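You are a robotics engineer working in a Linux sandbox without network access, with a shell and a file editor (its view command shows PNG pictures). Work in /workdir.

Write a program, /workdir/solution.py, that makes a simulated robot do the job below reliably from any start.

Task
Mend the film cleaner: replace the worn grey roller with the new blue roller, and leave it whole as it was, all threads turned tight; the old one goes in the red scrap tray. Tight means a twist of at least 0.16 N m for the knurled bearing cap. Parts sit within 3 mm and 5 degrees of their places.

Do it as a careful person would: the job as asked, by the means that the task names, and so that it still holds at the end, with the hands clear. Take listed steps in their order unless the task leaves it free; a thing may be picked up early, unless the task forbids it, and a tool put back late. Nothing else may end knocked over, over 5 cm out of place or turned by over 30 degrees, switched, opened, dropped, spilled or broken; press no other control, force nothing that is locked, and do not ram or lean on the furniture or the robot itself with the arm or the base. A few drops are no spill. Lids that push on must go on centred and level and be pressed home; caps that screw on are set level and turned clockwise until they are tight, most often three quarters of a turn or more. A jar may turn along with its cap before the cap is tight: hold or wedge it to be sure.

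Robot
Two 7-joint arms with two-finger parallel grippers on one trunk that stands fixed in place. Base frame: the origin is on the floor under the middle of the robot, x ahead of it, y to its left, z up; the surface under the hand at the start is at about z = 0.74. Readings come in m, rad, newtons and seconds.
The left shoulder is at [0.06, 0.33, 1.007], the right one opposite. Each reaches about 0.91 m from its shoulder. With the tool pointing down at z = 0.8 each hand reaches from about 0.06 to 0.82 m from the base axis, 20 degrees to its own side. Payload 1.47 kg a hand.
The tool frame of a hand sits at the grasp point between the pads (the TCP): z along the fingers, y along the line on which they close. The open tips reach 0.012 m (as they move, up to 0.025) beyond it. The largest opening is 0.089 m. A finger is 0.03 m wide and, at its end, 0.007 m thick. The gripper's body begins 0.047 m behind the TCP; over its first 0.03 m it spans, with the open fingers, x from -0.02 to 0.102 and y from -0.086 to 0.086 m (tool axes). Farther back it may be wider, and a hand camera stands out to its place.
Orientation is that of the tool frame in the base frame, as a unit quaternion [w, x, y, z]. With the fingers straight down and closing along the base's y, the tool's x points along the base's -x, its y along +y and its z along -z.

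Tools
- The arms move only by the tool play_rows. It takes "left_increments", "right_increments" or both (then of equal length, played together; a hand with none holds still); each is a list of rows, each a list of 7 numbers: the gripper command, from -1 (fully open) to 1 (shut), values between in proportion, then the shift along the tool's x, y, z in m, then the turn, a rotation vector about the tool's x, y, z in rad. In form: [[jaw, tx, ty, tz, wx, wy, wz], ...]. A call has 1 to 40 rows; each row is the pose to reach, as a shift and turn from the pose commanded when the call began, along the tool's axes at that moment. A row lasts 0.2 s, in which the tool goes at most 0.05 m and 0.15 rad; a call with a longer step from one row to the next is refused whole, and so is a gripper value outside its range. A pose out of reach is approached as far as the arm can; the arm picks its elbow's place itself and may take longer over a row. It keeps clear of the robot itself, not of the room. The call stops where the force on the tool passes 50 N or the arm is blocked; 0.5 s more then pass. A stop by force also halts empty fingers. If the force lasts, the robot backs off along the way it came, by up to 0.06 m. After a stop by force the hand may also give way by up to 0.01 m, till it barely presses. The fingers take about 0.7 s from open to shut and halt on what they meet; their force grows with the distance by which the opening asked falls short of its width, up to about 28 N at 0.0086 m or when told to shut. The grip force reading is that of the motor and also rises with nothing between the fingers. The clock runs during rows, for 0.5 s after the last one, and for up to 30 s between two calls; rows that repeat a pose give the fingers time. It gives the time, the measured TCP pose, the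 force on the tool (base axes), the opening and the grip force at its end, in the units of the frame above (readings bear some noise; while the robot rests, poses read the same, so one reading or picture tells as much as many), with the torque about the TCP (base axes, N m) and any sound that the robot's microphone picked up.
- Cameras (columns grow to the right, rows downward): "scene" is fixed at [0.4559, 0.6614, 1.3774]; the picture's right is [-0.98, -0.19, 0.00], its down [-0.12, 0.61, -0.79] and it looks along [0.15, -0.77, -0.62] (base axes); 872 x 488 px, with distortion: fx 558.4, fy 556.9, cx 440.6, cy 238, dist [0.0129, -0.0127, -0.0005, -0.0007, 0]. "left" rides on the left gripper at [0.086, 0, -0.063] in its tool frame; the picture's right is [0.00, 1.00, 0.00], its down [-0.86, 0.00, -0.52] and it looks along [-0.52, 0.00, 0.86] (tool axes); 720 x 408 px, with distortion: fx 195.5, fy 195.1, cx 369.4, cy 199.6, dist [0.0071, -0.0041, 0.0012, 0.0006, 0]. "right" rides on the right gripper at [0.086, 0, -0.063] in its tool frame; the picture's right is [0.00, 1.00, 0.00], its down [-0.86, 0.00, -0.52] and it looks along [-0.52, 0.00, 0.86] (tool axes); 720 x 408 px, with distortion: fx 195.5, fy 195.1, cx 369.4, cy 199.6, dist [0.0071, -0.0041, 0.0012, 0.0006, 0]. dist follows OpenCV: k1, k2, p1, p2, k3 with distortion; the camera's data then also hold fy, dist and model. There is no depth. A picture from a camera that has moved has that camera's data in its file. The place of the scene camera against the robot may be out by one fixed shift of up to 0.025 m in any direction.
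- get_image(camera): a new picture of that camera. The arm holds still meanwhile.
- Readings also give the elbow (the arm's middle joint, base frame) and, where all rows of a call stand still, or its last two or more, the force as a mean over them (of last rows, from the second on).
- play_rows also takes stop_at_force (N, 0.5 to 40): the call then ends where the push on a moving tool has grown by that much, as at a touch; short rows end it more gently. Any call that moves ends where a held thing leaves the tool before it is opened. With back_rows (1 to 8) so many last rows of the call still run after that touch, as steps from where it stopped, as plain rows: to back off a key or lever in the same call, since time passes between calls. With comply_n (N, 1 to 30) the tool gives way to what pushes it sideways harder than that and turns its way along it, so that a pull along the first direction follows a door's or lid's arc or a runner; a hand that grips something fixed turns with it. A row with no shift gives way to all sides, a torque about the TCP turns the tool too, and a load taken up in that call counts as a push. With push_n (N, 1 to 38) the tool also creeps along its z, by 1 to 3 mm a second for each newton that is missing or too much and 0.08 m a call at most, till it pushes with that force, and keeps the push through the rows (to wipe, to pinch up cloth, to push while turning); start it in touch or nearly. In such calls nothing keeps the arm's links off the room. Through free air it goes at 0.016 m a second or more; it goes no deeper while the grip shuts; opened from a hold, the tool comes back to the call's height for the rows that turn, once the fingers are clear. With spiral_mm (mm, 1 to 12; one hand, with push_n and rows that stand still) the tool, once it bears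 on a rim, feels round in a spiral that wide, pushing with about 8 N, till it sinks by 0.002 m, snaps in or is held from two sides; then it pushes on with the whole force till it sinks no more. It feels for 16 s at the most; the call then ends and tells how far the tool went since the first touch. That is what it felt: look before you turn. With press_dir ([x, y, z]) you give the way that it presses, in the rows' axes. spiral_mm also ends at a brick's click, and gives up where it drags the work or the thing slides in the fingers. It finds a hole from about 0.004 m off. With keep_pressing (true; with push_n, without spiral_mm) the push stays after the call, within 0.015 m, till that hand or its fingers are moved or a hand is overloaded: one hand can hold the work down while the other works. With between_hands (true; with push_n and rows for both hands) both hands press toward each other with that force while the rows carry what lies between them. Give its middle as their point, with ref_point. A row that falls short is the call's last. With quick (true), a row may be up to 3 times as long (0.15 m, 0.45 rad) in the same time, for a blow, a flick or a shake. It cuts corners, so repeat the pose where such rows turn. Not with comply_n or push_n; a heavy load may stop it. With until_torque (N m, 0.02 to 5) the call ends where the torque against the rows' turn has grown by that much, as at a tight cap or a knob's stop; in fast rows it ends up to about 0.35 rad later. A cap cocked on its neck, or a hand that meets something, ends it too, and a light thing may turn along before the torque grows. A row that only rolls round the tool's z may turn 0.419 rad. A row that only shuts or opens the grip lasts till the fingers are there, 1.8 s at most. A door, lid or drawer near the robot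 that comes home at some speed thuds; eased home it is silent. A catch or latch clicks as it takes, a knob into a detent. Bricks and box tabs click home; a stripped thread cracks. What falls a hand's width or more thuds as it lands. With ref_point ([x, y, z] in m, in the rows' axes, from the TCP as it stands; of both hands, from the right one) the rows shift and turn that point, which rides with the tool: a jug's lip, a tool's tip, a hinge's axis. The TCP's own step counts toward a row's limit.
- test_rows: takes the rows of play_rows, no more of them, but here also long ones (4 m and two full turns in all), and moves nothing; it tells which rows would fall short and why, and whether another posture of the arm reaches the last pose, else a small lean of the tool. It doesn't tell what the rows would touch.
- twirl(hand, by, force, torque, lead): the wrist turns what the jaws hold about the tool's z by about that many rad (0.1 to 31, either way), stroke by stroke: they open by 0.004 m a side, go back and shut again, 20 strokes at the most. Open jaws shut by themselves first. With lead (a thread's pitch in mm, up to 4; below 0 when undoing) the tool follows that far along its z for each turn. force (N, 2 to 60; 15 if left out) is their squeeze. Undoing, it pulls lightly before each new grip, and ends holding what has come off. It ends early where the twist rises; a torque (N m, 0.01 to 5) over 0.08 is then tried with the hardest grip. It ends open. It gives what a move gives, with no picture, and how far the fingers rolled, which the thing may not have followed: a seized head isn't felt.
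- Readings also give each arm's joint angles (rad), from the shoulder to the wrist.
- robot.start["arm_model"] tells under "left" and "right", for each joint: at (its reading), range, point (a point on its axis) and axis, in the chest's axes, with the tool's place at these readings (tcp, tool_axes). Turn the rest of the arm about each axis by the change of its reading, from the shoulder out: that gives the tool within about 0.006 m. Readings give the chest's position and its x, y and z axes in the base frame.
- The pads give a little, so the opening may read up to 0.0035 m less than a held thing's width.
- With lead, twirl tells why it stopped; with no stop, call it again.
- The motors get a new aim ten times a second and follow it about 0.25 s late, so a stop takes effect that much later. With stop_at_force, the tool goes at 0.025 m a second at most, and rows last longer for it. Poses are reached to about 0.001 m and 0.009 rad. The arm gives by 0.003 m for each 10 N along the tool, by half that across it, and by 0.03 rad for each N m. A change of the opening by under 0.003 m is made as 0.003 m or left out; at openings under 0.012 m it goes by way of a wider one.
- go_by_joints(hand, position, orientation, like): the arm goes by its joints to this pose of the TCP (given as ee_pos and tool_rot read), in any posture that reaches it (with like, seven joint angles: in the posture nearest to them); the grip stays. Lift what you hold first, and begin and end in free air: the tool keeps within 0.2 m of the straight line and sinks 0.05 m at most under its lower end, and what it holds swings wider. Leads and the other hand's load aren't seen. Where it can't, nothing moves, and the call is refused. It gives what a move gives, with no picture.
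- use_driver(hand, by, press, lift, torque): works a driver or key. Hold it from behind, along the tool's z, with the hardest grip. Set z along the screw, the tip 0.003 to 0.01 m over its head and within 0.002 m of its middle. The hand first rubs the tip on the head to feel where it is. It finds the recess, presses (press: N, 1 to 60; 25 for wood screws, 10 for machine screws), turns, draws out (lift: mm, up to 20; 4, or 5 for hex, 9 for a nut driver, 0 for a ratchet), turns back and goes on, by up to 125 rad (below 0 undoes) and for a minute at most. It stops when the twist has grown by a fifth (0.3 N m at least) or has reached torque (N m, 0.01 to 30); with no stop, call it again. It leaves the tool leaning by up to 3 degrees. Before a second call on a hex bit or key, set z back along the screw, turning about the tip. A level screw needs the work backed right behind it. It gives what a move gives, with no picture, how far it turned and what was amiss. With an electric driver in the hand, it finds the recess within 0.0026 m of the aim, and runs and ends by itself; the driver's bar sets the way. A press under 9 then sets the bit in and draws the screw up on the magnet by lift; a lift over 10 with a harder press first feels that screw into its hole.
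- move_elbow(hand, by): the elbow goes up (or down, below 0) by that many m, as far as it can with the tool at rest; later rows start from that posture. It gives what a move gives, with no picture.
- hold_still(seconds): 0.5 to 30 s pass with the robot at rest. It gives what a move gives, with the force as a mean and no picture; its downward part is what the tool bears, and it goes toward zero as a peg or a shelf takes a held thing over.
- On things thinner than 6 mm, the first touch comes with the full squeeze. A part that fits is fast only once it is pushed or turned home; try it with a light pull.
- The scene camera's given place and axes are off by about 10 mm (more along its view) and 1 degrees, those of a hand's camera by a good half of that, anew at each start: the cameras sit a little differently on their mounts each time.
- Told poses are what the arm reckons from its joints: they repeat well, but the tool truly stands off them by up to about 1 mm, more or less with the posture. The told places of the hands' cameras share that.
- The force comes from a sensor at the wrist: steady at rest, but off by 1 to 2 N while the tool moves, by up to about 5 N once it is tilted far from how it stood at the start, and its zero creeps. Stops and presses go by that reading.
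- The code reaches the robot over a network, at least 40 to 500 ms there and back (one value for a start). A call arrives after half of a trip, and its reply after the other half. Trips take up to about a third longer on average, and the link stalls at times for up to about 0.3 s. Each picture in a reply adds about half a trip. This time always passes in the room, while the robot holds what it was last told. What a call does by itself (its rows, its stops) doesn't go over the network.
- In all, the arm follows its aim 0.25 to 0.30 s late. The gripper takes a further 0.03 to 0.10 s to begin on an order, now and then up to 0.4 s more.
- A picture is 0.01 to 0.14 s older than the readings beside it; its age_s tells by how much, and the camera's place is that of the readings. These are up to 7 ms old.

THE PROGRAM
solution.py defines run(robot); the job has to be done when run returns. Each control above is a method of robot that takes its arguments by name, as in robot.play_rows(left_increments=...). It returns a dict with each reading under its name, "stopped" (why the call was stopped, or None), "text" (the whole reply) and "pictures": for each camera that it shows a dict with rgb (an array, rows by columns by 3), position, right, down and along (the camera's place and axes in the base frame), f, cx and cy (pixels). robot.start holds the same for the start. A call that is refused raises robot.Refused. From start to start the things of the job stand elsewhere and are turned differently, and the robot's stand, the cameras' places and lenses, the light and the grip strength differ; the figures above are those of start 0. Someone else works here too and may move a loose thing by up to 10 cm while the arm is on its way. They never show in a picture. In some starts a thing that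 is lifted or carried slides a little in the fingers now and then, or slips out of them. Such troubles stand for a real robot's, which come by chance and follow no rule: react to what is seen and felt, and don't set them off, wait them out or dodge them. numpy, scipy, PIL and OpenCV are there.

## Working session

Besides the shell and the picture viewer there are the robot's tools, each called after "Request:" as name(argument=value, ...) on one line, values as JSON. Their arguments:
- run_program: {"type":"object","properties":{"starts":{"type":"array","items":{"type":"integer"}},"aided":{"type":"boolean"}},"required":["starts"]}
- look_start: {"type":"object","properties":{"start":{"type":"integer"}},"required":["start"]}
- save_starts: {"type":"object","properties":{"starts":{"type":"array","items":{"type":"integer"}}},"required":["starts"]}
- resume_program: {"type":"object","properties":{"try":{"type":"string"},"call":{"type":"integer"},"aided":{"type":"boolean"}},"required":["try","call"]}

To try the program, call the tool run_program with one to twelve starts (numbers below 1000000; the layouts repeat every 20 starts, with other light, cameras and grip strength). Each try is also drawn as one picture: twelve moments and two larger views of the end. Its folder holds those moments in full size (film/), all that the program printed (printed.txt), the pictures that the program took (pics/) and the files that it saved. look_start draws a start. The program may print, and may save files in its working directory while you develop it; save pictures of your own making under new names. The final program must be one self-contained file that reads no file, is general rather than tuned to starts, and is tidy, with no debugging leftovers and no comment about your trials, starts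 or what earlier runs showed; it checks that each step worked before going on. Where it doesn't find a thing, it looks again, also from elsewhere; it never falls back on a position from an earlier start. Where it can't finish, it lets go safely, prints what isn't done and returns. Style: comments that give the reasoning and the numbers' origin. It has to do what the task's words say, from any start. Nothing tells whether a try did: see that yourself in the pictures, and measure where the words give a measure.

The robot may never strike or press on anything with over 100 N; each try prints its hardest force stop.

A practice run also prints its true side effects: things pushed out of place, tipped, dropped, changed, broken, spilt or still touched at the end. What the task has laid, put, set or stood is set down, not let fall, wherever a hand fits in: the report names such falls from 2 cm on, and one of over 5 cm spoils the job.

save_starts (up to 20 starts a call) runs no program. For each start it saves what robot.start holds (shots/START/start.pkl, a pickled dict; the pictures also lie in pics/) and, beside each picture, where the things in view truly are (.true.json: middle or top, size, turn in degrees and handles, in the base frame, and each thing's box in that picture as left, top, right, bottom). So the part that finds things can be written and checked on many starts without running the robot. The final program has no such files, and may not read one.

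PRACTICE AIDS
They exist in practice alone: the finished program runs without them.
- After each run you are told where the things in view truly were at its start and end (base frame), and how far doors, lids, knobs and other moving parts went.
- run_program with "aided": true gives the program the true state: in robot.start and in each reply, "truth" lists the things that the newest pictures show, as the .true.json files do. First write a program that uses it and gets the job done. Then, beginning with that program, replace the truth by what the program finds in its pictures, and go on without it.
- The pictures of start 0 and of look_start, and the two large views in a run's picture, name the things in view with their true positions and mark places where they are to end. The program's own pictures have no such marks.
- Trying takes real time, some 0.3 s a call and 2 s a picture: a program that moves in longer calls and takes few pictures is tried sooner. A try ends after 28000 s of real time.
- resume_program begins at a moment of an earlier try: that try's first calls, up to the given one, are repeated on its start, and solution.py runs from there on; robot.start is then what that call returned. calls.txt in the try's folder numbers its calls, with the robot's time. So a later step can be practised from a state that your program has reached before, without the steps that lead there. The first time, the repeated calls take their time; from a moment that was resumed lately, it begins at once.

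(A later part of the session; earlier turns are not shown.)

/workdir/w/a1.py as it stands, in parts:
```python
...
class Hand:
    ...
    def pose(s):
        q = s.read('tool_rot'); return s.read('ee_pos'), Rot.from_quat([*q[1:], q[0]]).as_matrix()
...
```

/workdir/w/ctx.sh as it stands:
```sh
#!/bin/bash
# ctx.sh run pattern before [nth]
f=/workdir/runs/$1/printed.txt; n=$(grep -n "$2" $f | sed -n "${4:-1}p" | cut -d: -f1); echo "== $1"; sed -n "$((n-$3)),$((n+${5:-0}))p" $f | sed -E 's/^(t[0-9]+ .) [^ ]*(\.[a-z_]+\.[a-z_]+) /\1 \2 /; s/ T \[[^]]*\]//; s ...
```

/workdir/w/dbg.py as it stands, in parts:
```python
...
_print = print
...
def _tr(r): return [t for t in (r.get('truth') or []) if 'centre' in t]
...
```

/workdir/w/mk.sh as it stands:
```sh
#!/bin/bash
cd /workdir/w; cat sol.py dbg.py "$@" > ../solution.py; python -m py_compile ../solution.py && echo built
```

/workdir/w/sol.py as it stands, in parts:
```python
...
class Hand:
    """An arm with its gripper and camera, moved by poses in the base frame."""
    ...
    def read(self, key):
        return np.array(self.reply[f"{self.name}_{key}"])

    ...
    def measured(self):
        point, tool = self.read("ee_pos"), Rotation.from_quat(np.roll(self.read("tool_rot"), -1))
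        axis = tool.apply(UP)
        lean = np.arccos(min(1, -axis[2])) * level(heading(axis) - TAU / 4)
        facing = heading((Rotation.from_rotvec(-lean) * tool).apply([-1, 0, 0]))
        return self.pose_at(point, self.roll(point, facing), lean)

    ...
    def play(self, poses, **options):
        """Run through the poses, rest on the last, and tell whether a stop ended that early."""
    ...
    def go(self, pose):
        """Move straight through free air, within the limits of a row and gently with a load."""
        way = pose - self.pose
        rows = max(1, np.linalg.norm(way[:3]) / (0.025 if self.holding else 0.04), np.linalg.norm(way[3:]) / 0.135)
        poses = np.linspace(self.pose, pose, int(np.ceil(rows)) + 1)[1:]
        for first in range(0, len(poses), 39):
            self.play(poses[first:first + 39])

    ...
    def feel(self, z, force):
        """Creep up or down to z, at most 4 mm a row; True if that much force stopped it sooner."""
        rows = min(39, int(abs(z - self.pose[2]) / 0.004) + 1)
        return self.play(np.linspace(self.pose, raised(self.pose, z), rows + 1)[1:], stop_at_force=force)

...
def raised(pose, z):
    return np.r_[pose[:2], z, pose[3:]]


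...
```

View /workdir/w/m.png

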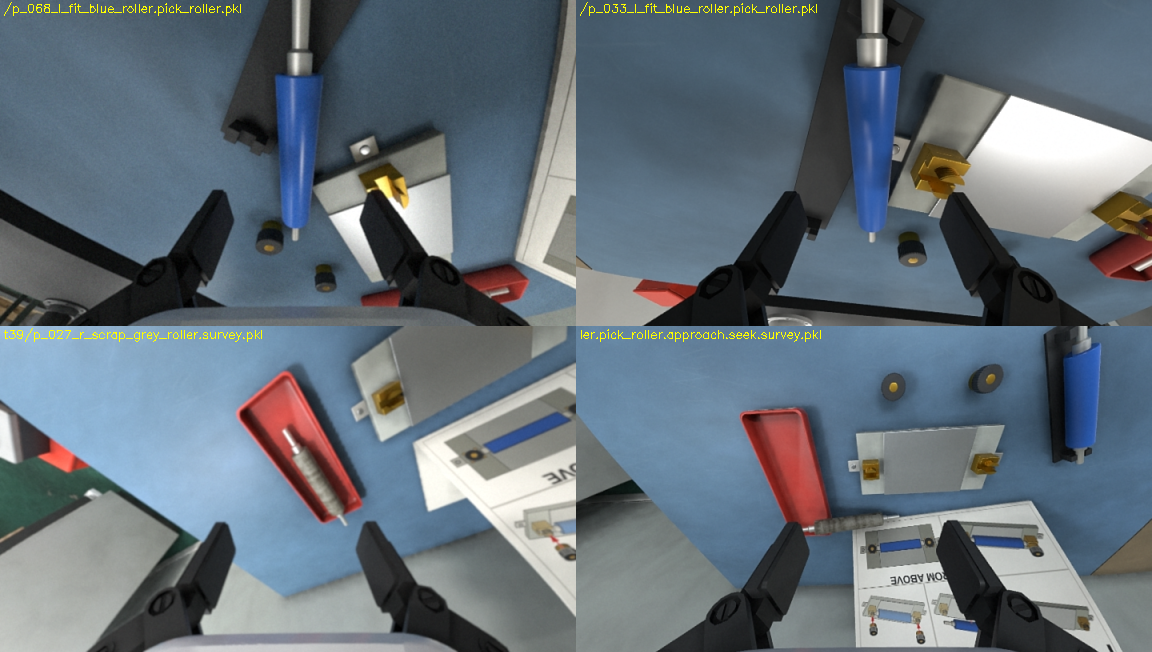

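```bash
cd /workdir; for k in ' scrap_grey_roller.feel' ' fit_blue_roller.feel' 'start_cap.feel'; do echo $k; grep -h "$k " runs/00[89]_*/printed.txt runs/01*/printed.txt | grep -o ' z0.*' | sort | uniq -c | tr '\n' ' '; echo; done; w/ctx.sh 013_start40 "slipped out" 3 3; grep -h 'held thing left' runs/01[123]*/printed.txt | cut -c1-200; grep -h ' fit_blue_roller.go ' runs/00[89]_*/printed.txt | awk 'NR%2==0' | grep -o 'IH.*' | head -20 | tr '\n' ';'
```

```text
scrap_grey_roller.feel
     29  z0.76       1  z0.765       1  z0.766       2  z0.767       1  z0.771 
fit_blue_roller.feel
     30  z0.773       2  z0.78       1  z0.781       4  z0.788 
start_cap.feel
     49  z0.798       2  z0.8       3  z0.803 
== 013_start40
t500 l .straddle_cap.feel [0.3854 0.0719 0.7731 3.1396] e [ 0.5 -0. 0. ] [-2 0 2] F [-0.2 0.1 -0.2] w 0.054 j [-1.4 -0.4 2.1 0.2] IH [-1.4 0.9 18.1] y-160 t180 z0.755
t502 l .grip.open [0.3854 0.072 0.7732 3.1396] e [0.3 0.1 0.1] [-1 0 1] F [0. 0.3 0. ] w 0.0346 j [-1.4 -0.4 2.1 0.2] IH [-1.4 0. 18.2] y-160 t180 z0.755
t504 l .travel.go [0.3848 0.0718 0.8329 3.1396] e [-0.3 -0.1 -0.2] [-1 -2 -3] F [-0.1 0.1 -0.4] w 0.0 j [-1.1 -0.2 1.7 0.4] the held thing left the tool; 
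## Trying to screw the left cap tight: the part slipped out of the fingers.
t175 l tand_cap_up.set_cap_down.travel.go [0.6242 0.2104 0.8331 2.9333] e [ 0.  -0.4  0.2] [-1 -1  0] F [0.  0.1 0. ] T [-0.02  0.    0.  ] w 0.0061 j [0.2 0.5 0.1 0. ]  the held thing left the tool; 
t504 l tand_cap_up.set_cap_down.travel.go [0.3848 0.0718 0.8329 3.1396] e [-0.3 -0.1 -0.2] [-1 -2 -3] F [-0.1  0.1 -0.4] T [-0.04 -0.02  0.  ] w 0.0 j [-1.1 -0.2  1.7  0.4]  the held thing left the to
IH [ 1.4  0.3 10.8] y90 t15 z0.802;IH [ 0.3 -0.4 12.7] y90 t19 z0.816;IH [ 0.7 -0.  10. ] y90 t15 z0.801;IH [ 0.8 -0.3  9.3] y89 t16 z0.818;IH [-0.8  0.5 11.9] y91 t16 z0.801;IH [-1.6  0.1 12.9] y90 t17 z0.815;IH [ 0.6  0.6 13.3] y90 t15 z0.801;IH [-0.9  0.4 11.9] y90 t15 z0.816;IH [-0.2  0.3 12.2] y90 t16 z0.8;IH [ 1.  -0.8 12.3] y90 t16 z0.816;IH [ 2.2  0.2 12.4] y90 t15 z0.8;IH [ 0.8  0.7 11.6] y89 t15 z0.817;IH [ 0.5  0.6 11.4] y90 t15 z0.817;IH [-0.3 -0.3 12.3] y90 t15 z0.8;IH [ 0.1 -0.5 13.3] y90 t15 z0.814;IH [-0.7  0.5 11.6] y90 t14 z0.8;
```

```bash
cd /workdir; grep -l ' fit_blue_roller.feel .* z0.78' runs/*/printed.txt | while read f; do echo $f; grep -A2 ' fit_blue_roller.feel ' $f | grep 'feel' | cut -c1-260 | sed 's/ w 0.*IH/ IH/; s/  */ /g'; done;  grep ' scrap_grey_roller.feel .* z0.7\(6[0-9]\|7\)' runs/*/printed.txt | sed 's/ w 0.*IH/ IH/; s/  */ /g; s/printed.txt//'; grep -h 'give way\|gave way' runs/013_start45/*.txt | head -3; head -c 600 runs/013_start45/calls.txt
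```

```text
runs/009_start30/printed.txt
t329 l fit_blue_roller.feel [ 0.5801 -0.0146 0.799 4.7152] e [-0.3 0.1 20.1] [ 2 0 -3] F [-0.2 0.2 -2.7] T [0.01 0.07 0.07] IH [ 0.6 -0.1 11. ] y90 t15 z0.788
t334 l fit_blue_roller.feel [ 0.5796 -0.0165 0.7843 4.7152] e [-0.2 0.4 5.6] [ 2 0 -3] F [-0.2 0.1 -2.5] T [-0.02 -0.01 -0.01] IH [ 0.5 0.4 11.3] y90 t15 z0.773
runs/013_start43/printed.txt
t417 l fit_blue_roller.feel [0.6803 0.0329 0.7992 4.7096] e [-0.3 0.3 22.3] [-5 -1 1] F [-0.3 0.5 -2.4] T [-0.08 -0.05 0.01] IH [ 2.1 0.7 11.2] y90 t14 z0.788
t421 l fit_blue_roller.feel [0.6802 0.0343 0.7986 4.7124] e [-0.4 0.1 22.1] [-2 -1 1] F [-0.5 0.4 -2.7] T [-0.05 -0.05 0.01] IH [ 2.7 0.8 10.6] y90 t14 z0.788
t425 l fit_blue_roller.feel [0.6802 0.0352 0.7984 4.7096] e [-0.1 -0.2 22.2] [-5 0 0] F [-0.5 0.4 -2.6] T [-0.03 -0.02 -0.02] IH [ 2.8 0.8 10.4] y90 t14 z0.788
t429 l fit_blue_roller.feel [0.6799 0.037 0.7921 4.7124] e [-0.1 -0.4 15.5] [-2 0 0] F [-0.5 0.2 -1.6] T [ 0.01 -0.01 0.04] IH [ 3. 0.1 11.1] y90 t14 z0.781
t434 l fit_blue_roller.feel [0.6798 0.0354 0.791 4.7124] e [-0. -0.5 14.9] [-2 3 0] F [ 0.2 -0.4 -2.4] T [-0.05 -0.02 -0.02] IH [ 2.6 0.2 11. ] y90 t14 z0.78
t438 l fit_blue_roller.feel [0.6798 0.0373 0.7907 4.7124] e [ 0. -0. 14.] [-2 8 0] F [-0.3 0.2 -0.7] T [ 0.08 -0.02 0.02] IH [ 2.6 0.2 10.7] y90 t14 z0.78
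t443 l fit_blue_roller.feel [0.6796 0.0339 0.7834 4.7096] e [-0.2 -1.4 6. ] [-5 -8 0] F [ 0.3 -0.6 -1.6] T [-0.03 -0.03 -0.02] IH [ 2.2 0.4 10.4] y90 t14 z0.773
runs/010_start46/:t323 r scrap_grey_roller.feel [ 0.6618 -0.1317 0.7873 3.1396] e [ 0.2 0.1 27.3] [-2 0 10] F [ 0.1 -0.3 -3.5] T [ 0.06 0.02 -0.01] IH [-1.6 1.3 21.3] y0 t105 z0.766
runs/013_start39/:t371 r scrap_grey_roller.feel [ 0.6096 -0.2733 0.7758 3.1376] e [-0.3 0.1 16.3] [-4 -4 4] F [-0.2 -0.1 -3. ] T [ 0.01 -0.04 0.01] IH [ 0.4 0.7 10.8] y0 t23 z0.765
runs/013_start43/:t318 r scrap_grey_roller.feel [ 0.7109 -0.2238 0.7686 3.1376] e [ 0.5 -0.1 9.2] [-4 -2 -4] F [ 0. 0.2 -2.6] T [ 0. 0.02 -0.01] IH [ 1.1 -0.8 -2.4] y0 t7 z0.771
runs/013_start45/:t601 r scrap_grey_roller.feel [ 0.6083 -0.2228 0.7845 3.1376] e [-0.1 0.3 24.7] [-4 -2 -4] F [ 0.5 0. -2.8] T [-0.02 0.09 -0.03] IH [ 2.6 0.2 17.5] y0 t23 z0.767
runs/013_start47/:t485 r scrap_grey_roller.feel [ 0.6584 -0.2258 0.7727 3.1416] e [-0.1 -0.3 12.5] [ 0 -2 -2] F [-0.3 -0.6 -2.4] T [ 0.09 -0.03 -0.01] IH [2.6 0.2 5.7] y-1 t107 z0.767
1 3.1 s go_by_joints
2 6.3 s go_by_joints
3 10.0 s play_rows
4 10.5 s get_image
5 13.6 s play_rows
6 14.1 s get_image
7 17.5 s play_rows
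8 18.1 s get_image
9 23.6 s play_rows
10 24.3 s get_image
11 26.7 s play_rows
12 31.8 s play_rows
13 35.2 s play_rows
14 36.8 s play_rows
15 38.8 s play_rows
16 40.4 s play_rows
17 40.9 s get_image
18 46.4 s play_rows
19 47.0 s get_image
20 52.4 s play_rows
21 53.1 s get_image
22 55.8 s play_rows
23 56.4 s get_image
24 58.3 s play_rows
25 66.4 s play_rows
26 66.8 s get_image
27 72.4 s play_rows
28 73.9 s play_rows
29 74.4 s get_image
30 76.5 s play_rows
31 78
```

```bash
cd /workdir; grep -n ' 32[0-9]\.[0-9] s' runs/009_start30/calls.txt; grep -B3 -m1 ' fit_blue_roller.feel' runs/009_start30/printed.txt | cut -c1-200; cat > w/x1.py <<'E'

def run(robot):
    st = robot.start
    st.setdefault('chest position', [0, 0, 1.007]); st.setdefault('arm_model', {'left': {'point': [[0.06, 0.33, 0]]}})
    h = Hand(robot, 'left'); h.opening = 0; h.holding = True
    Hand.play = _play
    def blue():
        return [t for t in _tr(robot.get_image(camera='left')) if 'blue' in t['name']][0]
    def show(tag):
        t = [t for t in _tr(h.reply) if 'blue' in t['name']][0]
        _print(tag, t['centre'], t['foot_top_z'], 'z', h.measured()[2].round(4), 'F', h.read('ft_force'), 'T', h.read('torque'), (h.reply['stopped'] or '')[10:150])
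    base = h.pose.copy()
    for dx, dy, yaw in [(0, 0, 0), (0, 1, 0), (1, 0, 0), (-1, 0, 0), (2, 0, 0), (0, 0, 0.015), (0, 2, 0), (0, -2, 0), (0, 3, 0), (0, -3, 0), (0, 4.5, 0), (1, -4.5, 0)]:
        h.go(base); t = blue()
        p = h.pose + np.r_[np.array([0.58 + dx * 1e-3, -0.015 + dy * 1e-3, 0.801]) - t['centre'], yaw, 0, 0]
        h.go(p); h.feel(p[2] - 0.034, 7); show(f'== {dx} {dy} {yaw} feel')
        h.play([h.aim] * 6, push_n=6, keep_pressing=True); show('   push')
        h.go(raised(h.pose, base[2]))
    _print((' ' * 99 + '\n') * 30)
E
w/mk.sh x1.py
```

```text
148:148 322.0 s play_rows
149:149 325.0 s play_rows
150:150 325.3 s get_image
151:151 326.7 s play_rows
152:152 328.7 s play_rows
LOOK 29 fit_blue_roller
    fit_blue_roller  [ 0.5773 -0.0156  0.8169  1.5634 -0.0059] err [-1.7 -0.6 -0.1]
t327 l fit_blue_roller.go [ 0.5808 -0.0147  0.8129  4.7152] e [ 0.4  0.  -0. ] [ 2  0 -3] F [-0.1  0.  -2.5] T [-0.01  0.    0.  ] w 0.0319 j [0.5 0.7 0.  2.2]  IH [ 0.7  0.2 10.9] y90 t15 z0.802
t329 l fit_blue_roller.feel [ 0.5801 -0.0146  0.799   4.7152] e [-0.3  0.1 20.1] [ 2  0 -3] F [-0.2  0.2 -2.7] T [0.01 0.07 0.07] w 0.0316 j [0.6 0.7 0.  2.2]  the force on the tool changed  IH [ 0.6 
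built
```

Request:
resume_program(try="009_start30", call=149, aided=true)

```text
start 30: the program ran to its end; ended at 433 s after 72 calls; force stops 0; side effects: fc roller is still touched; picture: runs/014_start30/film.png
truly, at the start (base frame, m): new blue roller middle [0.506, 0.213, 0.764], turned 18.0 degrees; knurled bearing cap middle [0.58, 0.09, 0.794], turned -90.0 degrees; knurled bearing cap middle [0.58, -0.12, 0.794], turned -90.0 degrees; worn grey roller middle [0.58, -0.015, 0.773], turned -90.0 degrees; red scrap tray top [0.61, -0.27, 0.744], turned 180.0 degrees; roller rest middle [0.506, 0.215, 0.753], turned 18.0 degrees; red scrap tray middle [0.61, -0.27, 0.754], turned 180.0 degrees; leaflet middle [0.777, 0.031, 0.873], turned -92.0 degrees
truly, at the end (base frame, m): new blue roller middle [0.581, -0.02, 0.815], turned 90.0 degrees; knurled bearing cap middle [0.45, 0.047, 0.755], turned -58.0 degrees; knurled bearing cap middle [0.45, -0.08, 0.755], turned -36.0 degrees; worn grey roller middle [0.61, -0.274, 0.76], turned 0.0 degrees; red scrap tray top [0.611, -0.27, 0.744], turned 180.0 degrees; leaflet middle [0.777, 0.031, 0.873], turned -92.0 degrees; roller rest middle [0.506, 0.215, 0.753], turned 18.0 degrees; red scrap tray middle [0.611, -0.27, 0.754], turned 180.0 degrees
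```

```bash
cd /workdir; d=$(ls -d runs/014*); grep -v '^ *$' $d/printed.txt | cut -c1-200
```

```text
== 0 0 0 feel [0.58, -0.015, 0.773] [0.753, 0.793] z 0.7842 F [ 0.1 -0.1 -2.1] T [0.06 0.06 0.03]  row 10 (left hand): the force on the tool changed by as much as was asked; the commanded pose now lie
   push [0.58, -0.015, 0.773] [0.753, 0.792] z 0.7842 F [-2.3  1.5  2.7] T [0.1  0.07 0.03] 
== 0 1 0 feel [0.58, -0.014, 0.773] [0.753, 0.793] z 0.784 F [-0.7 -0.2 -1.6] T [0.14 0.   0.31]  row 10 (left hand): the force on the tool changed by as much as was asked; the commanded pose now lies
   push [0.58, -0.014, 0.773] [0.753, 0.792] z 0.784 F [-2.4  1.5  2.9] T [0.02 0.05 0.09] 
== 1 0 0 feel [0.58, -0.015, 0.788] [0.767, 0.808] z 0.799 F [-0.9 -0.2 -2.1] T [ 0.11 -0.01  0.08]  row 6 (left hand): the force on the tool changed by as much as was asked; the commanded pose now li
   push [0.58, -0.015, 0.775] [0.755, 0.795] z 0.7862 F [-0.6  0.5 -2.2] T [0.04 0.05 0.1 ] 
== -1 0 0 feel [0.58, -0.015, 0.773] [0.753, 0.792] z 0.7842 F [ 0.5  0.1 -0.9] T [ 0.21 -0.01 -0.06]  row 10 (left hand): the force on the tool changed by as much as was asked; the commanded pose now
   push [0.58, -0.015, 0.773] [0.753, 0.792] z 0.7842 F [-0.7  0.6  4.3] T [0.44 0.09 0.21] 
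== 2 0 0 feel [0.582, -0.016, 0.79] [0.769, 0.811] z 0.8008 F [-1.2  0.2 -2.6] T [ 0.   -0.04 -0.05]  row 6 (left hand): the force on the tool changed by as much as was asked; the commanded pose now l
   push [0.581, -0.017, 0.789] [0.769, 0.81] z 0.8002 F [-3.  -0.3  2.6] T [-0.01  0.06 -0.11] 
== 0 0 0.015 feel [0.58, -0.014, 0.773] [0.753, 0.792] z 0.784 F [-0.1  0.1 -2.1] T [-0.06  0.    0.  ]  row 10 (left hand): the force on the tool changed by as much as was asked; the commanded pose n
   push [0.58, -0.014, 0.773] [0.753, 0.792] z 0.784 F [-2.5  1.3  3. ] T [ 0.08  0.02 -0.05] 
== 0 2 0 feel [0.58, -0.014, 0.774] [0.753, 0.794] z 0.7849 F [ 0.2 -0.9 -3.3] T [0.05 0.01 0.17]  row 9 (left hand): the force on the tool changed by as much as was asked; the commanded pose now lies
   push [0.58, -0.014, 0.773] [0.753, 0.792] z 0.7839 F [-3.2  1.2  3.6] T [-0.23  0.06  0.17] 
== 0 -2 0 feel [0.58, -0.017, 0.785] [0.763, 0.807] z 0.7964 F [ 0.2 -0.2 -3. ] T [0.   0.02 0.  ]  row 6 (left hand): the force on the tool changed by as much as was asked; the commanded pose now lie
   push [0.58, -0.016, 0.774] [0.753, 0.794] z 0.785 F [-2.9  2.1  2.9] T [-0.38  0.06  0.  ] 
== 0 3 0 feel [0.58, -0.014, 0.773] [0.753, 0.793] z 0.7842 F [ 0.3 -1.  -1.3] T [-0.11  0.    0.05]  row 10 (left hand): the force on the tool changed by as much as was asked; the commanded pose now 
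   push [0.58, -0.014, 0.773] [0.753, 0.792] z 0.784 F [-2.5  1.3  3.6] T [-0.14  0.03  0.08] 
== 0 -3 0 feel [0.58, -0.018, 0.781] [0.761, 0.801] z 0.7926 F [-0.2  1.  -1.9] T [-0.07  0.   -0.01]  row 8 (left hand): the force on the tool changed by as much as was asked; the commanded pose now 
   push [0.58, -0.018, 0.781] [0.761, 0.801] z 0.7922 F [-2.8  3.   2.3] T [-0.29  0.03 -0.01] 
== 0 4.5 0 feel [0.58, -0.011, 0.779] [0.756, 0.802] z 0.7904 F [-0.4 -0.5 -1. ] T [0.15 0.   0.04]  row 8 (left hand): the force on the tool changed by as much as was asked; the commanded pose now li
   push [0.58, -0.011, 0.779] [0.755, 0.802] z 0.7899 F [-1.5 -0.3  3.3] T [0.51 0.06 0.16] 
== 1 -4.5 0 feel [0.58, -0.02, 0.78] [0.759, 0.802] z 0.7911 F [-0.7  0.2 -1.7] T [-0.05  0.02  0.07]  row 8 (left hand): the force on the tool changed by as much as was asked; the commanded pose now 
   push [0.58, -0.02, 0.78] [0.758, 0.802] z 0.7907 F [-2.7  2.   2.7] T [-0.17  0.03  0.08] 
```

```bash
cd /workdir; cat -n w/sol.py | sed -n 1,380p
```

```text
     1	"""Mend the film cleaner: swap its worn grey roller for the new blue one.
     2	
     3	The roller's axle lies in two slotted studs, each closed by a knurled screw cap. Each hand
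     4	unscrews the cap on its side and stands it on the table. The grey roller is laid in the red
     5	tray, the blue one in the slots, and each cap is screwed tight on its own stud again.
     6	
     7	Everything is found with the hands' cameras, which are first calibrated on the brass dot that
     8	marks the middle of a cap; heights and the studs' axes are then felt. A step that fails its
     9	check is begun anew by looking for its thing. Units are m, rad, N and N m, in the base frame.
    10	"""
    11	from contextlib import suppress
    12	from functools import partial
    13	from itertools import combinations, product
    14	
    15	import cv2
    16	import numpy as np
    17	from scipy import ndimage
    18	from scipy.optimize import least_squares
    19	from scipy.spatial.transform import Rotation
    20	
    21	TAU = 2 * np.pi
    22	UP = np.array([0.0, 0.0, 1.0])
    23	
    24	# The parts' sizes, measured on the parts.
    25	CAP_SPACING = 0.21
    26	CAP_WIDTH, CAP_HEIGHT, DOT_RADIUS = 0.035, 0.030, 0.0058
    27	CAP_TOP = 0.069                     # a tight cap's top over the table
    28	PITCH, TURNS = 0.0015, 3            # the caps' thread
    29	ON_THREAD = PITCH * TURNS           # a cap stands this much higher on the start of its thread,
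    30	ON_RIM = 0.0095                     # and this much when it has landed on the stud's rim
    31	AXLE_HEIGHT = 0.033                 # a fitted roller's axis over the table
    32	ROLLER_RADIUS, ROLLER_LENGTH, ROLLER_BEVEL = 0.016, 0.15, 0.0015        # the coloured sleeve alone
    33	TRAY_LENGTH, TRAY_WIDTH, TRAY_HEIGHT, TRAY_FLOOR = 0.28, 0.10, 0.028, 0.004
    34	
    35	
    36	# ---------------------------------------------------------------- geometry
    37	
    38	def unit(v):
    39	    return v / np.linalg.norm(v, axis=-1, keepdims=True)
    40	
    41	
    42	def level(angle):
    43	    """The level direction(s) of that heading."""
    44	    return np.stack([np.cos(angle), np.sin(angle), np.zeros_like(angle)], -1)
    45	
    46	
    47	def heading(v):
    48	    return float(np.arctan2(v[1], v[0]))
    49	
    50	
    51	def spokes(count):
    52	    return level(np.arange(count) * TAU / count)
    53	
    54	
    55	def at(point, z):
    56	    return np.array([point[0], point[1], z])
    57	
    58	
    59	def apart(a, b):
    60	    """Distance as seen from above."""
    61	    return float(np.hypot(a[0] - b[0], a[1] - b[1]))
    62	
    63	
    64	def askew(a, b):
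    65	    """The angle between two lines of these headings."""
    66	    return abs((a - b + TAU / 4) % np.pi - TAU / 4)
    67	
    68	
    69	def nearest(things, point, within):
    70	    things = [thing for thing in things if apart(thing, point) < within]
    71	    return min(things, key=lambda thing: apart(thing, point), default=None)
    72	
    73	
    74	def crossing(eye_a, point_a, eye_b, point_b):
    75	    """Where two lines of sight come closest, and by how much they miss each other."""
    76	    ways = np.column_stack([point_a - eye_a, eye_b - point_b])
    77	    s, t = np.linalg.lstsq(ways, eye_b - eye_a, rcond=None)[0]
    78	    a, b = eye_a + s * ways[:, 0], eye_b - t * ways[:, 1]
    79	    return (a + b) / 2, np.linalg.norm(a - b)
    80	
    81	
    82	def grid(centre, half, pitch):
    83	    """A level square of points."""
    84	    steps = np.arange(-round(half / pitch), round(half / pitch) + 1) * pitch
    85	    return np.stack(np.broadcast_arrays(centre[0] + steps[:, None], centre[1] + steps, centre[2]), -1)
    86	
    87	
    88	def ring(inner, outer):
    89	    radius = np.hypot(*np.mgrid[-outer:outer + 1, -outer:outer + 1])
    90	    return ((radius >= inner) & (radius <= outer)).astype(np.uint8)
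    91	
    92	
    93	# ---------------------------------------------------------------- seeing
    94	
    95	class View:
    96	    """A picture with its camera. `mount` corrects the camera's told pose (a shift and a
    97	    rotation vector in its own axes), `gain` its brightness and colour cast."""
    98	
    99	    def __init__(self, picture, mount, gain=1.0):
   100	        self.picture, self.gain = picture, gain
   101	        told = Rotation.from_matrix(np.column_stack([picture[k] for k in ("right", "down", "along")]))
   102	        self.eye = picture["position"] + told.apply(mount[:3])
   103	        self.axes = (told * Rotation.from_rotvec(mount[3:])).as_matrix()
   104	        self.focal = np.array([picture["f"], picture.get("fy", picture["f"])])
   105	        self.middle = np.array([picture["cx"], picture["cy"]])
   106	        self.size = np.array(picture["rgb"].shape[1::-1])
   107	
   108	    def rgb(self):
   109	        return (self.picture["rgb"] * self.gain).astype(np.float32)
   110	
   111	    def distort(self, xy):
   112	        k1, k2, p1, p2, k3 = self.picture.get("dist", np.zeros(5))
   113	        x, y = xy[..., 0], xy[..., 1]
   114	        r2 = x * x + y * y
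   115	        radial = 1 + r2 * (k1 + r2 * (k2 + r2 * k3))
   116	        return np.stack([x * radial + 2 * p1 * x * y + p2 * (r2 + 2 * x * x),
   117	                         y * radial + 2 * p2 * x * y + p1 * (r2 + 2 * y * y)], -1)
   118	
   119	    def project(self, points):
   120	        local = (points - self.eye) @ self.axes
   121	        limit = 0.6 * self.size / self.focal        # the lens model holds only near the picture
   122	        xy = np.clip(local[..., :2] / np.maximum(local[..., 2:], 1e-4), -limit, limit)
   123	        return self.distort(xy) * self.focal + self.middle
   124	
   125	    def rays(self, pixels):
   126	        xy = seen = (pixels - self.middle) / self.focal
   127	        for _ in range(8):
   128	            xy = xy + seen - self.distort(xy)
   129	        return unit(np.concatenate([xy, np.ones_like(xy[..., :1])], -1) @ self.axes.T)
   130	
   131	    def on_plane(self, pixels, z):
   132	        rays = self.rays(pixels)
   133	        return self.eye + rays * (z - self.eye[2]) / np.minimum(rays[..., 2:], -0.01)
   134	
   135	    def sample(self, points):
   136	        """The colours at a 2-D array of points; NaN outside the picture."""
   137	        pixels = self.project(points).astype(np.float32)
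   138	        return cv2.remap(self.rgb(), pixels, None, cv2.INTER_LINEAR, borderValue=(np.nan,) * 3)
   139	
   140	
   141	def find_dots(view, around, reach):
   142	    """The caps' dots within `reach` of a point, taken to lie at that point's height.
   143	
   144	    Seen from straight above, a dot is brighter and yellower than the whole ring of dark knob
   145	    11 to 12 mm from its middle. Both are ratios, so the light doesn't matter."""
   146	    points = grid(around, reach + 0.014, 0.001)
   147	    rgb = view.sample(points)
   148	    log = np.log(cv2.GaussianBlur(np.nan_to_num(rgb), (0, 0), 1.2) + 10)
   149	    red, yellow, knob = log[..., 0], log[..., 0] - log[..., 2], ring(11, 12)
   150	    brighter = cv2.erode(red, ring(0, 2)) - cv2.dilate(red, knob)
   151	    yellower = cv2.dilate(yellow, ring(0, 5)) - cv2.dilate(yellow, knob)
   152	    in_view = cv2.dilate(np.isnan(rgb[..., 0]).astype(np.uint8), knob) == 0
   153	    score = np.where((brighter > 0.1) & (yellower > 0.05) & in_view, brighter + yellower, 0)
   154	    peaks = (score > 0.45) & (score == ndimage.maximum_filter(score, 25))
   155	    dots = [centre_dot(view, point) for point in points[peaks]]
   156	    return [dot for dot in dots if dot is not None]
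   157	
   158	
   159	def centre_dot(view, dot):
   160	    """The middle of the dot's edge, traced on spokes; None unless it is round and of its size."""
   161	    ways, radii = spokes(36), np.arange(0.002, 0.0105, 0.00025)
   162	    for _ in range(3):
   163	        red = view.sample(dot + ways[:, None] * radii[:, None])[..., 0]
   164	        fall = -ndimage.gaussian_filter1d(red, 1.5, axis=1, order=1, mode="nearest")
   165	        weight = np.maximum(fall - fall.max(1, keepdims=True) / 2, 1e-9)
   166	        edge = weight @ radii / weight.sum(1)
   167	        shift = 2 * edge @ ways / len(ways)
   168	        if not np.linalg.norm(shift) < DOT_RADIUS:
   169	            return None
   170	        dot = dot + shift
   171	    is_round = np.std(edge - ways @ shift) < 0.0008
   172	    return dot if is_round and 0.65 < edge.mean() / DOT_RADIUS < 1.5 else None
   173	
   174	
   175	def find_cleaners(view, around, reach):
   176	    """The middle and heading of each pair of dots that lie as far apart as the two studs."""
   177	    return [np.r_[(a + b) / 2, heading(a - b)] for a, b in combinations(find_dots(view, around, reach), 2)
   178	            if abs(apart(a, b) - CAP_SPACING) < 0.025]
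   179	
   180	
   181	def brass_patches(view, around, reach):
   182	    """Each patch of brass near a point, as its points a millimetre apart."""
   183	    points = grid(around, reach, 0.001)
   184	    r, g, b = np.moveaxis(np.nan_to_num(view.sample(points)) + 5, -1, 0)
   185	    brass = ndimage.binary_opening((g > 1.2 * b) & (r < 2 * g), ring(0, 2))
   186	    labels, count = ndimage.label(ndimage.binary_closing(brass, ring(0, 3)))       # across a highlight
   187	    return [points[labels == label] for label in range(1, count + 1)]
   188	
   189	
   190	def find_toppled_caps(view, around, reach):
   191	    """The middle of each patch as large as a cap's brass neck, which is 13 by 27 mm from the side."""
   192	    return [patch.mean(0) for patch in brass_patches(view, around, reach) if 200 < len(patch) < 1500]
   193	
   194	
   195	def knob_side(view, neck):
   196	    """The heading from a toppled cap's neck to its knob, seen from straight above; None if the
   197	    neck shows round, for the cap is then upside down."""
   198	    def unlike_knob(side):      # a dark grey; its tint tells more than its brightness, which shade alters
   199	        r, g, b = view.sample(grid(neck + 0.015 * level(side), 0.006, 0.001)).mean((0, 1)) + 1
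   200	        return abs(np.log(g / 60)) + 3 * abs(np.log(b / r) - 0.14)
   201	
   202	    patch = min(brass_patches(view, neck, 0.025), key=lambda patch: apart(patch.mean(0), neck))
   203	    spread, ways = np.linalg.eigh(np.cov(patch[:, :2].T))
   204	    if spread[0] > 0.6 * spread[1]:
   205	        return None
   206	    return min(heading(ways[:, 0]), heading(-ways[:, 0]), key=unlike_knob)
   207	
   208	
   209	def calibrate(sightings, dot, height_doubt):
   210	    """The camera's mount and a dot's place from (picture, pixel) sightings of that dot.
   211	
   212	    Each term is divided by its expected size: 6 mm and half a degree for the mount, as the
   213	    cameras' data say, and 0.2 mm plus 1 mrad for a line of sight."""
   214	    def misfit(x):
   215	        terms = [x[:3] / 0.006, x[3:6] / 0.009, (x[6:] - dot) / [0.03, 0.03, height_doubt]]
   216	        for picture, pixel in sightings:
   217	            view = View(picture, x[:6])
   218	            line = x[6:] - view.eye
   219	            terms.append(np.cross(view.rays(pixel), line) / (0.0002 + 0.001 * np.linalg.norm(line)))
   220	        return np.concatenate(terms)
   221	    x = least_squares(misfit, np.r_[np.zeros(6), dot], loss="soft_l1", x_scale=0.005).x
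   222	    return x[:6], x[6:]
   223	
   224	
   225	def blueness(rgb):
   226	    """With the worn roller balanced to a grey of 120, this is 60 on the new roller in full
   227	    light, 25 in the fingers' shade and 0 or less elsewhere, even on a bluish table."""
   228	    return rgb[..., 2] - 1.35 * rgb[..., 1]
   229	
   230	
   231	def likeness(rgb, colour):
   232	    """From 0 to 1, how well each pixel suits the blue roller, the red tray or the grey roller."""
   233	    r, g, b = np.moveaxis(rgb + 5, -1, 0)
   234	    if colour == "blue":
   235	        return np.clip((blueness(rgb) - 10) / 15, 0, 1)
   236	    if colour == "red":                                 # g - b takes brass and wood out
   237	        return np.clip((r - g - abs(g - b) - 15) / 25, 0, 1)
   238	    # The cleaner's plate is a grey 0.13 colder than the roller's, its highlights are brighter.
   239	    tint = np.hypot(np.log(r / b) - 0.03, np.log(r / g) - 0.015)
   240	    return np.clip((0.14 - tint) / 0.06, 0, 1) * (g > 45) * (g < 190)
   241	
   242	
   243	def find_bars(colour, view, around, reach):
   244	    """x, y, z and heading of each roller or tray of that colour near a point, taken to lie at
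   245	    that point's height. Seen from straight above, the colour has to fill the thing's rectangle
   246	    and to be missing from a band round it; a perfect match scores 1, a half-hidden one 0.5."""
   247	    is_tray = colour == "red"
   248	    length, width = (TRAY_LENGTH, TRAY_WIDTH) if is_tray else (ROLLER_LENGTH, 2 * ROLLER_RADIUS)
   249	    points = grid(around, reach + length / 2, 0.002)
   250	    like = likeness(cv2.GaussianBlur(np.nan_to_num(view.sample(points)), (0, 0), 0.8), colour)
   251	    offsets, angles, scores = grid(np.zeros(3), 0.65 * length, 0.002), np.arange(90) * np.pi / 90, []
   252	    for angle in angles:
   253	        beyond = np.maximum(abs(offsets @ level(angle)) - length / 2,
   254	                            abs(offsets @ level(angle + TAU / 4)) - width / 2)
   255	        inside = np.interp(beyond, [-0.004, 0], [1, 0])
   256	        band = np.interp(beyond, [0, 0.004, 0.02], [0, 1, 0])
   257	        scores.append(cv2.filter2D(like, -1, inside / inside.sum() - band / band.sum()))
   258	    best = np.max(scores, 0)
   259	    peaks = (best > 0.55) & (best == ndimage.maximum_filter(best, 41))
   260	    return list(np.column_stack([points[peaks], angles[np.argmax(scores, 0)[peaks]]]))
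   261	
   262	
   263	def finger_room(view, cap, facing):
   264	    """The share of bare, bluish table where the open fingers would come down beside a cap."""
   265	    places = [cap + side * 0.03 * level(facing + TAU / 4) for side in (-1, 1)]
   266	    rgb = view.sample(np.vstack([grid(place, 0.012, 0.002) for place in places]))
   267	    return np.mean((rgb[..., 2] > 1.3 * rgb[..., 0]) & (blueness(rgb) < 10))
   268	
   269	
   270	def measure_blue_roller(view, guess):
   271	    """The blue roller's exact x, y, z, heading and slope near a guess of the first four, or None.
   272	
   273	    Its outline and that of a cylinder of its size must reach equally far in each direction of
   274	    the picture, which holds however much of its middle the fingers hide."""
   275	    blue = cv2.GaussianBlur(blueness(view.rgb()), (0, 0), 0.8)
   276	    solid = cv2.dilate(cv2.erode(blue, ring(0, 2)), ring(0, 4)) > 13
   277	    halfway = (cv2.dilate(blue, ring(0, 3)) + cv2.erode(blue, ring(0, 3))) / 2      # a blurred edge
   278	    pixels = np.argwhere(solid & (blue > np.clip(halfway, 5, 35)))[:, ::-1]
   279	    offsets = view.on_plane(pixels, guess[2]) - guess[:3]
   280	    pixels = pixels[(abs(offsets @ level(guess[3])) < ROLLER_LENGTH)
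   281	                    & (abs(offsets @ level(guess[3] + TAU / 4)) < 2 * ROLLER_RADIUS)]
   282	    if len(pixels) < 500:
   283	        return None
   284	    ends = view.project(guess[:3] + np.outer([0.05, -0.05], level(guess[3])))
   285	    ways = level(heading(ends[1] - ends[0]) + np.arange(72) * TAU / 72)[:, :2].T
   286	    reach = (pixels @ ways).max(0) + 0.4                # the edge lies beyond the pixels' middles
   287	    doubt = np.array([0.02, 0.02, 0.01, 0.2, 0.05])
   288	
   289	    def misfit(x):
   290	        *centre, angle, slope = np.r_[guess[:4], 0] + x * doubt
   291	        axis, side = np.cos(slope) * level(angle) + np.sin(slope) * UP, level(angle + TAU / 4)
   292	        circle = spokes(48)[:, :2] @ [side, np.cross(axis, side)]
   293	        rims = np.vstack([centre + end * (ROLLER_LENGTH / 2 - ROLLER_BEVEL + cut) * axis + (ROLLER_RADIUS - cut) * circle
   294	                          for end in (-1, 1) for cut in (0, ROLLER_BEVEL)])
   295	        return np.r_[(view.project(rims) @ ways).max(0) - reach, x]
   296	    fit = least_squares(misfit, np.zeros(5), loss="soft_l1")
   297	    return np.r_[guess[:4], 0] + fit.x * doubt if np.mean(abs(fit.fun)) < 2 else None      # pixels
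   298	
   299	
   300	# ---------------------------------------------------------------- moving
   301	
   302	JAW_SPAN = 0.089
   303	CAMERA_OFFSET = 0.086               # beside the tool's axis
   304	TIP_REACH = 0.0240                  # shut fingertips beyond the TCP, measured by touch
   305	# The wrist's roll is counted from where the camera faces away from the shoulder, which is the
   306	# last joint's dead zone. These bounds keep about 0.4 rad clear of that joint's stops.
   307	ROLL_MIN, ROLL_MAX = 0.69, TAU - 0.69
   308	STROKE = ROLL_MAX - ROLL_MIN
   309	
   310	
   311	class Failed(Exception):
   312	    """A step didn't work; the message says what was seen or felt."""
   313	
   314	
   315	class Lost(Failed):
   316	    """A thing wasn't found."""
   317	
   318	
   319	def attitude(pose):
   320	    """The tool's orientation. A pose is x, y, z, the heading that the hand's camera faces, and
   321	    the lean from straight down as the x and y of a rotation vector."""
   322	    return Rotation.from_rotvec([pose[4], pose[5], 0]) * Rotation.from_euler("yz", [np.pi, pose[3]])
   323	
   324	
   325	class Hand:
   326	    """An arm with its gripper and camera, moved by poses in the base frame."""
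   327	
   328	    def __init__(self, robot, name):
   329	        self.robot, self.name, self.reply = robot, name, robot.start
   330	        self.side = 1 if name == "left" else -1
   331	        self.shoulder = np.add(robot.start["chest position"], robot.start["arm_model"][name]["point"][0])
   332	        self.home = self.shoulder + [0.5, 0.16 * self.side, -0.06]      # above and beside the work
   333	        # `pose` is where the tool is meant to be. Rows count from the pose last commanded, which
   334	        # the robot doesn't tell; `aim` is the reckoning of that.
   335	        self.pose = self.aim = self.measured()
   336	        self.opening, self.holding = JAW_SPAN, False
   337	        self.mount, self.gain = np.zeros(6), 1.0
   338	
   339	    def read(self, key):
   340	        return np.array(self.reply[f"{self.name}_{key}"])
   341	
   342	    def look(self):
   343	        return View(self.robot.get_image(camera=self.name)["pictures"][self.name], self.mount, self.gain)
   344	
   345	    def roll(self, point, facing):
   346	        return (facing - heading(point[:3] - self.shoulder)) % TAU
   347	
   348	    def either_roll(self, point, facing):
   349	        """The roll for that facing if the wrist allows it, else for the opposite one."""
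   350	        roll = self.roll(point, facing)
   351	        return roll if ROLL_MIN < roll < ROLL_MAX else (roll + np.pi) % TAU
   352	
   353	    def pose_at(self, point, roll, lean=(0, 0)):
   354	        return np.r_[point[:3], heading(point[:3] - self.shoulder) + roll, lean[:2]]
   355	
   356	    def measured(self):
   357	        point, tool = self.read("ee_pos"), Rotation.from_quat(np.roll(self.read("tool_rot"), -1))
   358	        axis = tool.apply(UP)
   359	        lean = np.arccos(min(1, -axis[2])) * level(heading(axis) - TAU / 4)
   360	        facing = heading((Rotation.from_rotvec(-lean) * tool).apply([-1, 0, 0]))
   361	        return self.pose_at(point, self.roll(point, facing), lean)
   362	
   363	    def stretch(self, pose):
   364	        """From shoulder to wrist, which lies 0.247 m behind the TCP and 0.076 m off the tool's
   365	        axis (arm model). The straight arm spans 0.649 m."""
   366	        axis = attitude(pose).apply(UP)
   367	        line = pose[:3] - 0.247 * axis - self.shoulder
   368	        return np.hypot(line @ axis, np.linalg.norm(np.cross(line, axis)) - 0.076)
   369	
   370	    def astride(self, centre, facing, depth):
   371	        """The pose that has a level rod `depth` beyond the TCP and the camera facing along it.
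   372	        Far out, the hand leans round the rod to reach it."""
   373	        roll = self.either_roll(centre, facing)
   374	        for angle in sorted(np.linspace(-0.4, 0.4, 41), key=abs):
   375	            pose = self.pose_at(centre, roll, angle * level(facing))
   376	            # Leaning lowers one fingertip, about 0.02 m to the side, so the grip gets shallower.
   377	            pose[:3] -= attitude(pose).apply(UP) * (depth + 0.02 * abs(angle))
   378	            if self.stretch(pose) < 0.63:
   379	                return pose
   380	        raise Failed(f"the place is beyond the {self.name} hand's reach")
```

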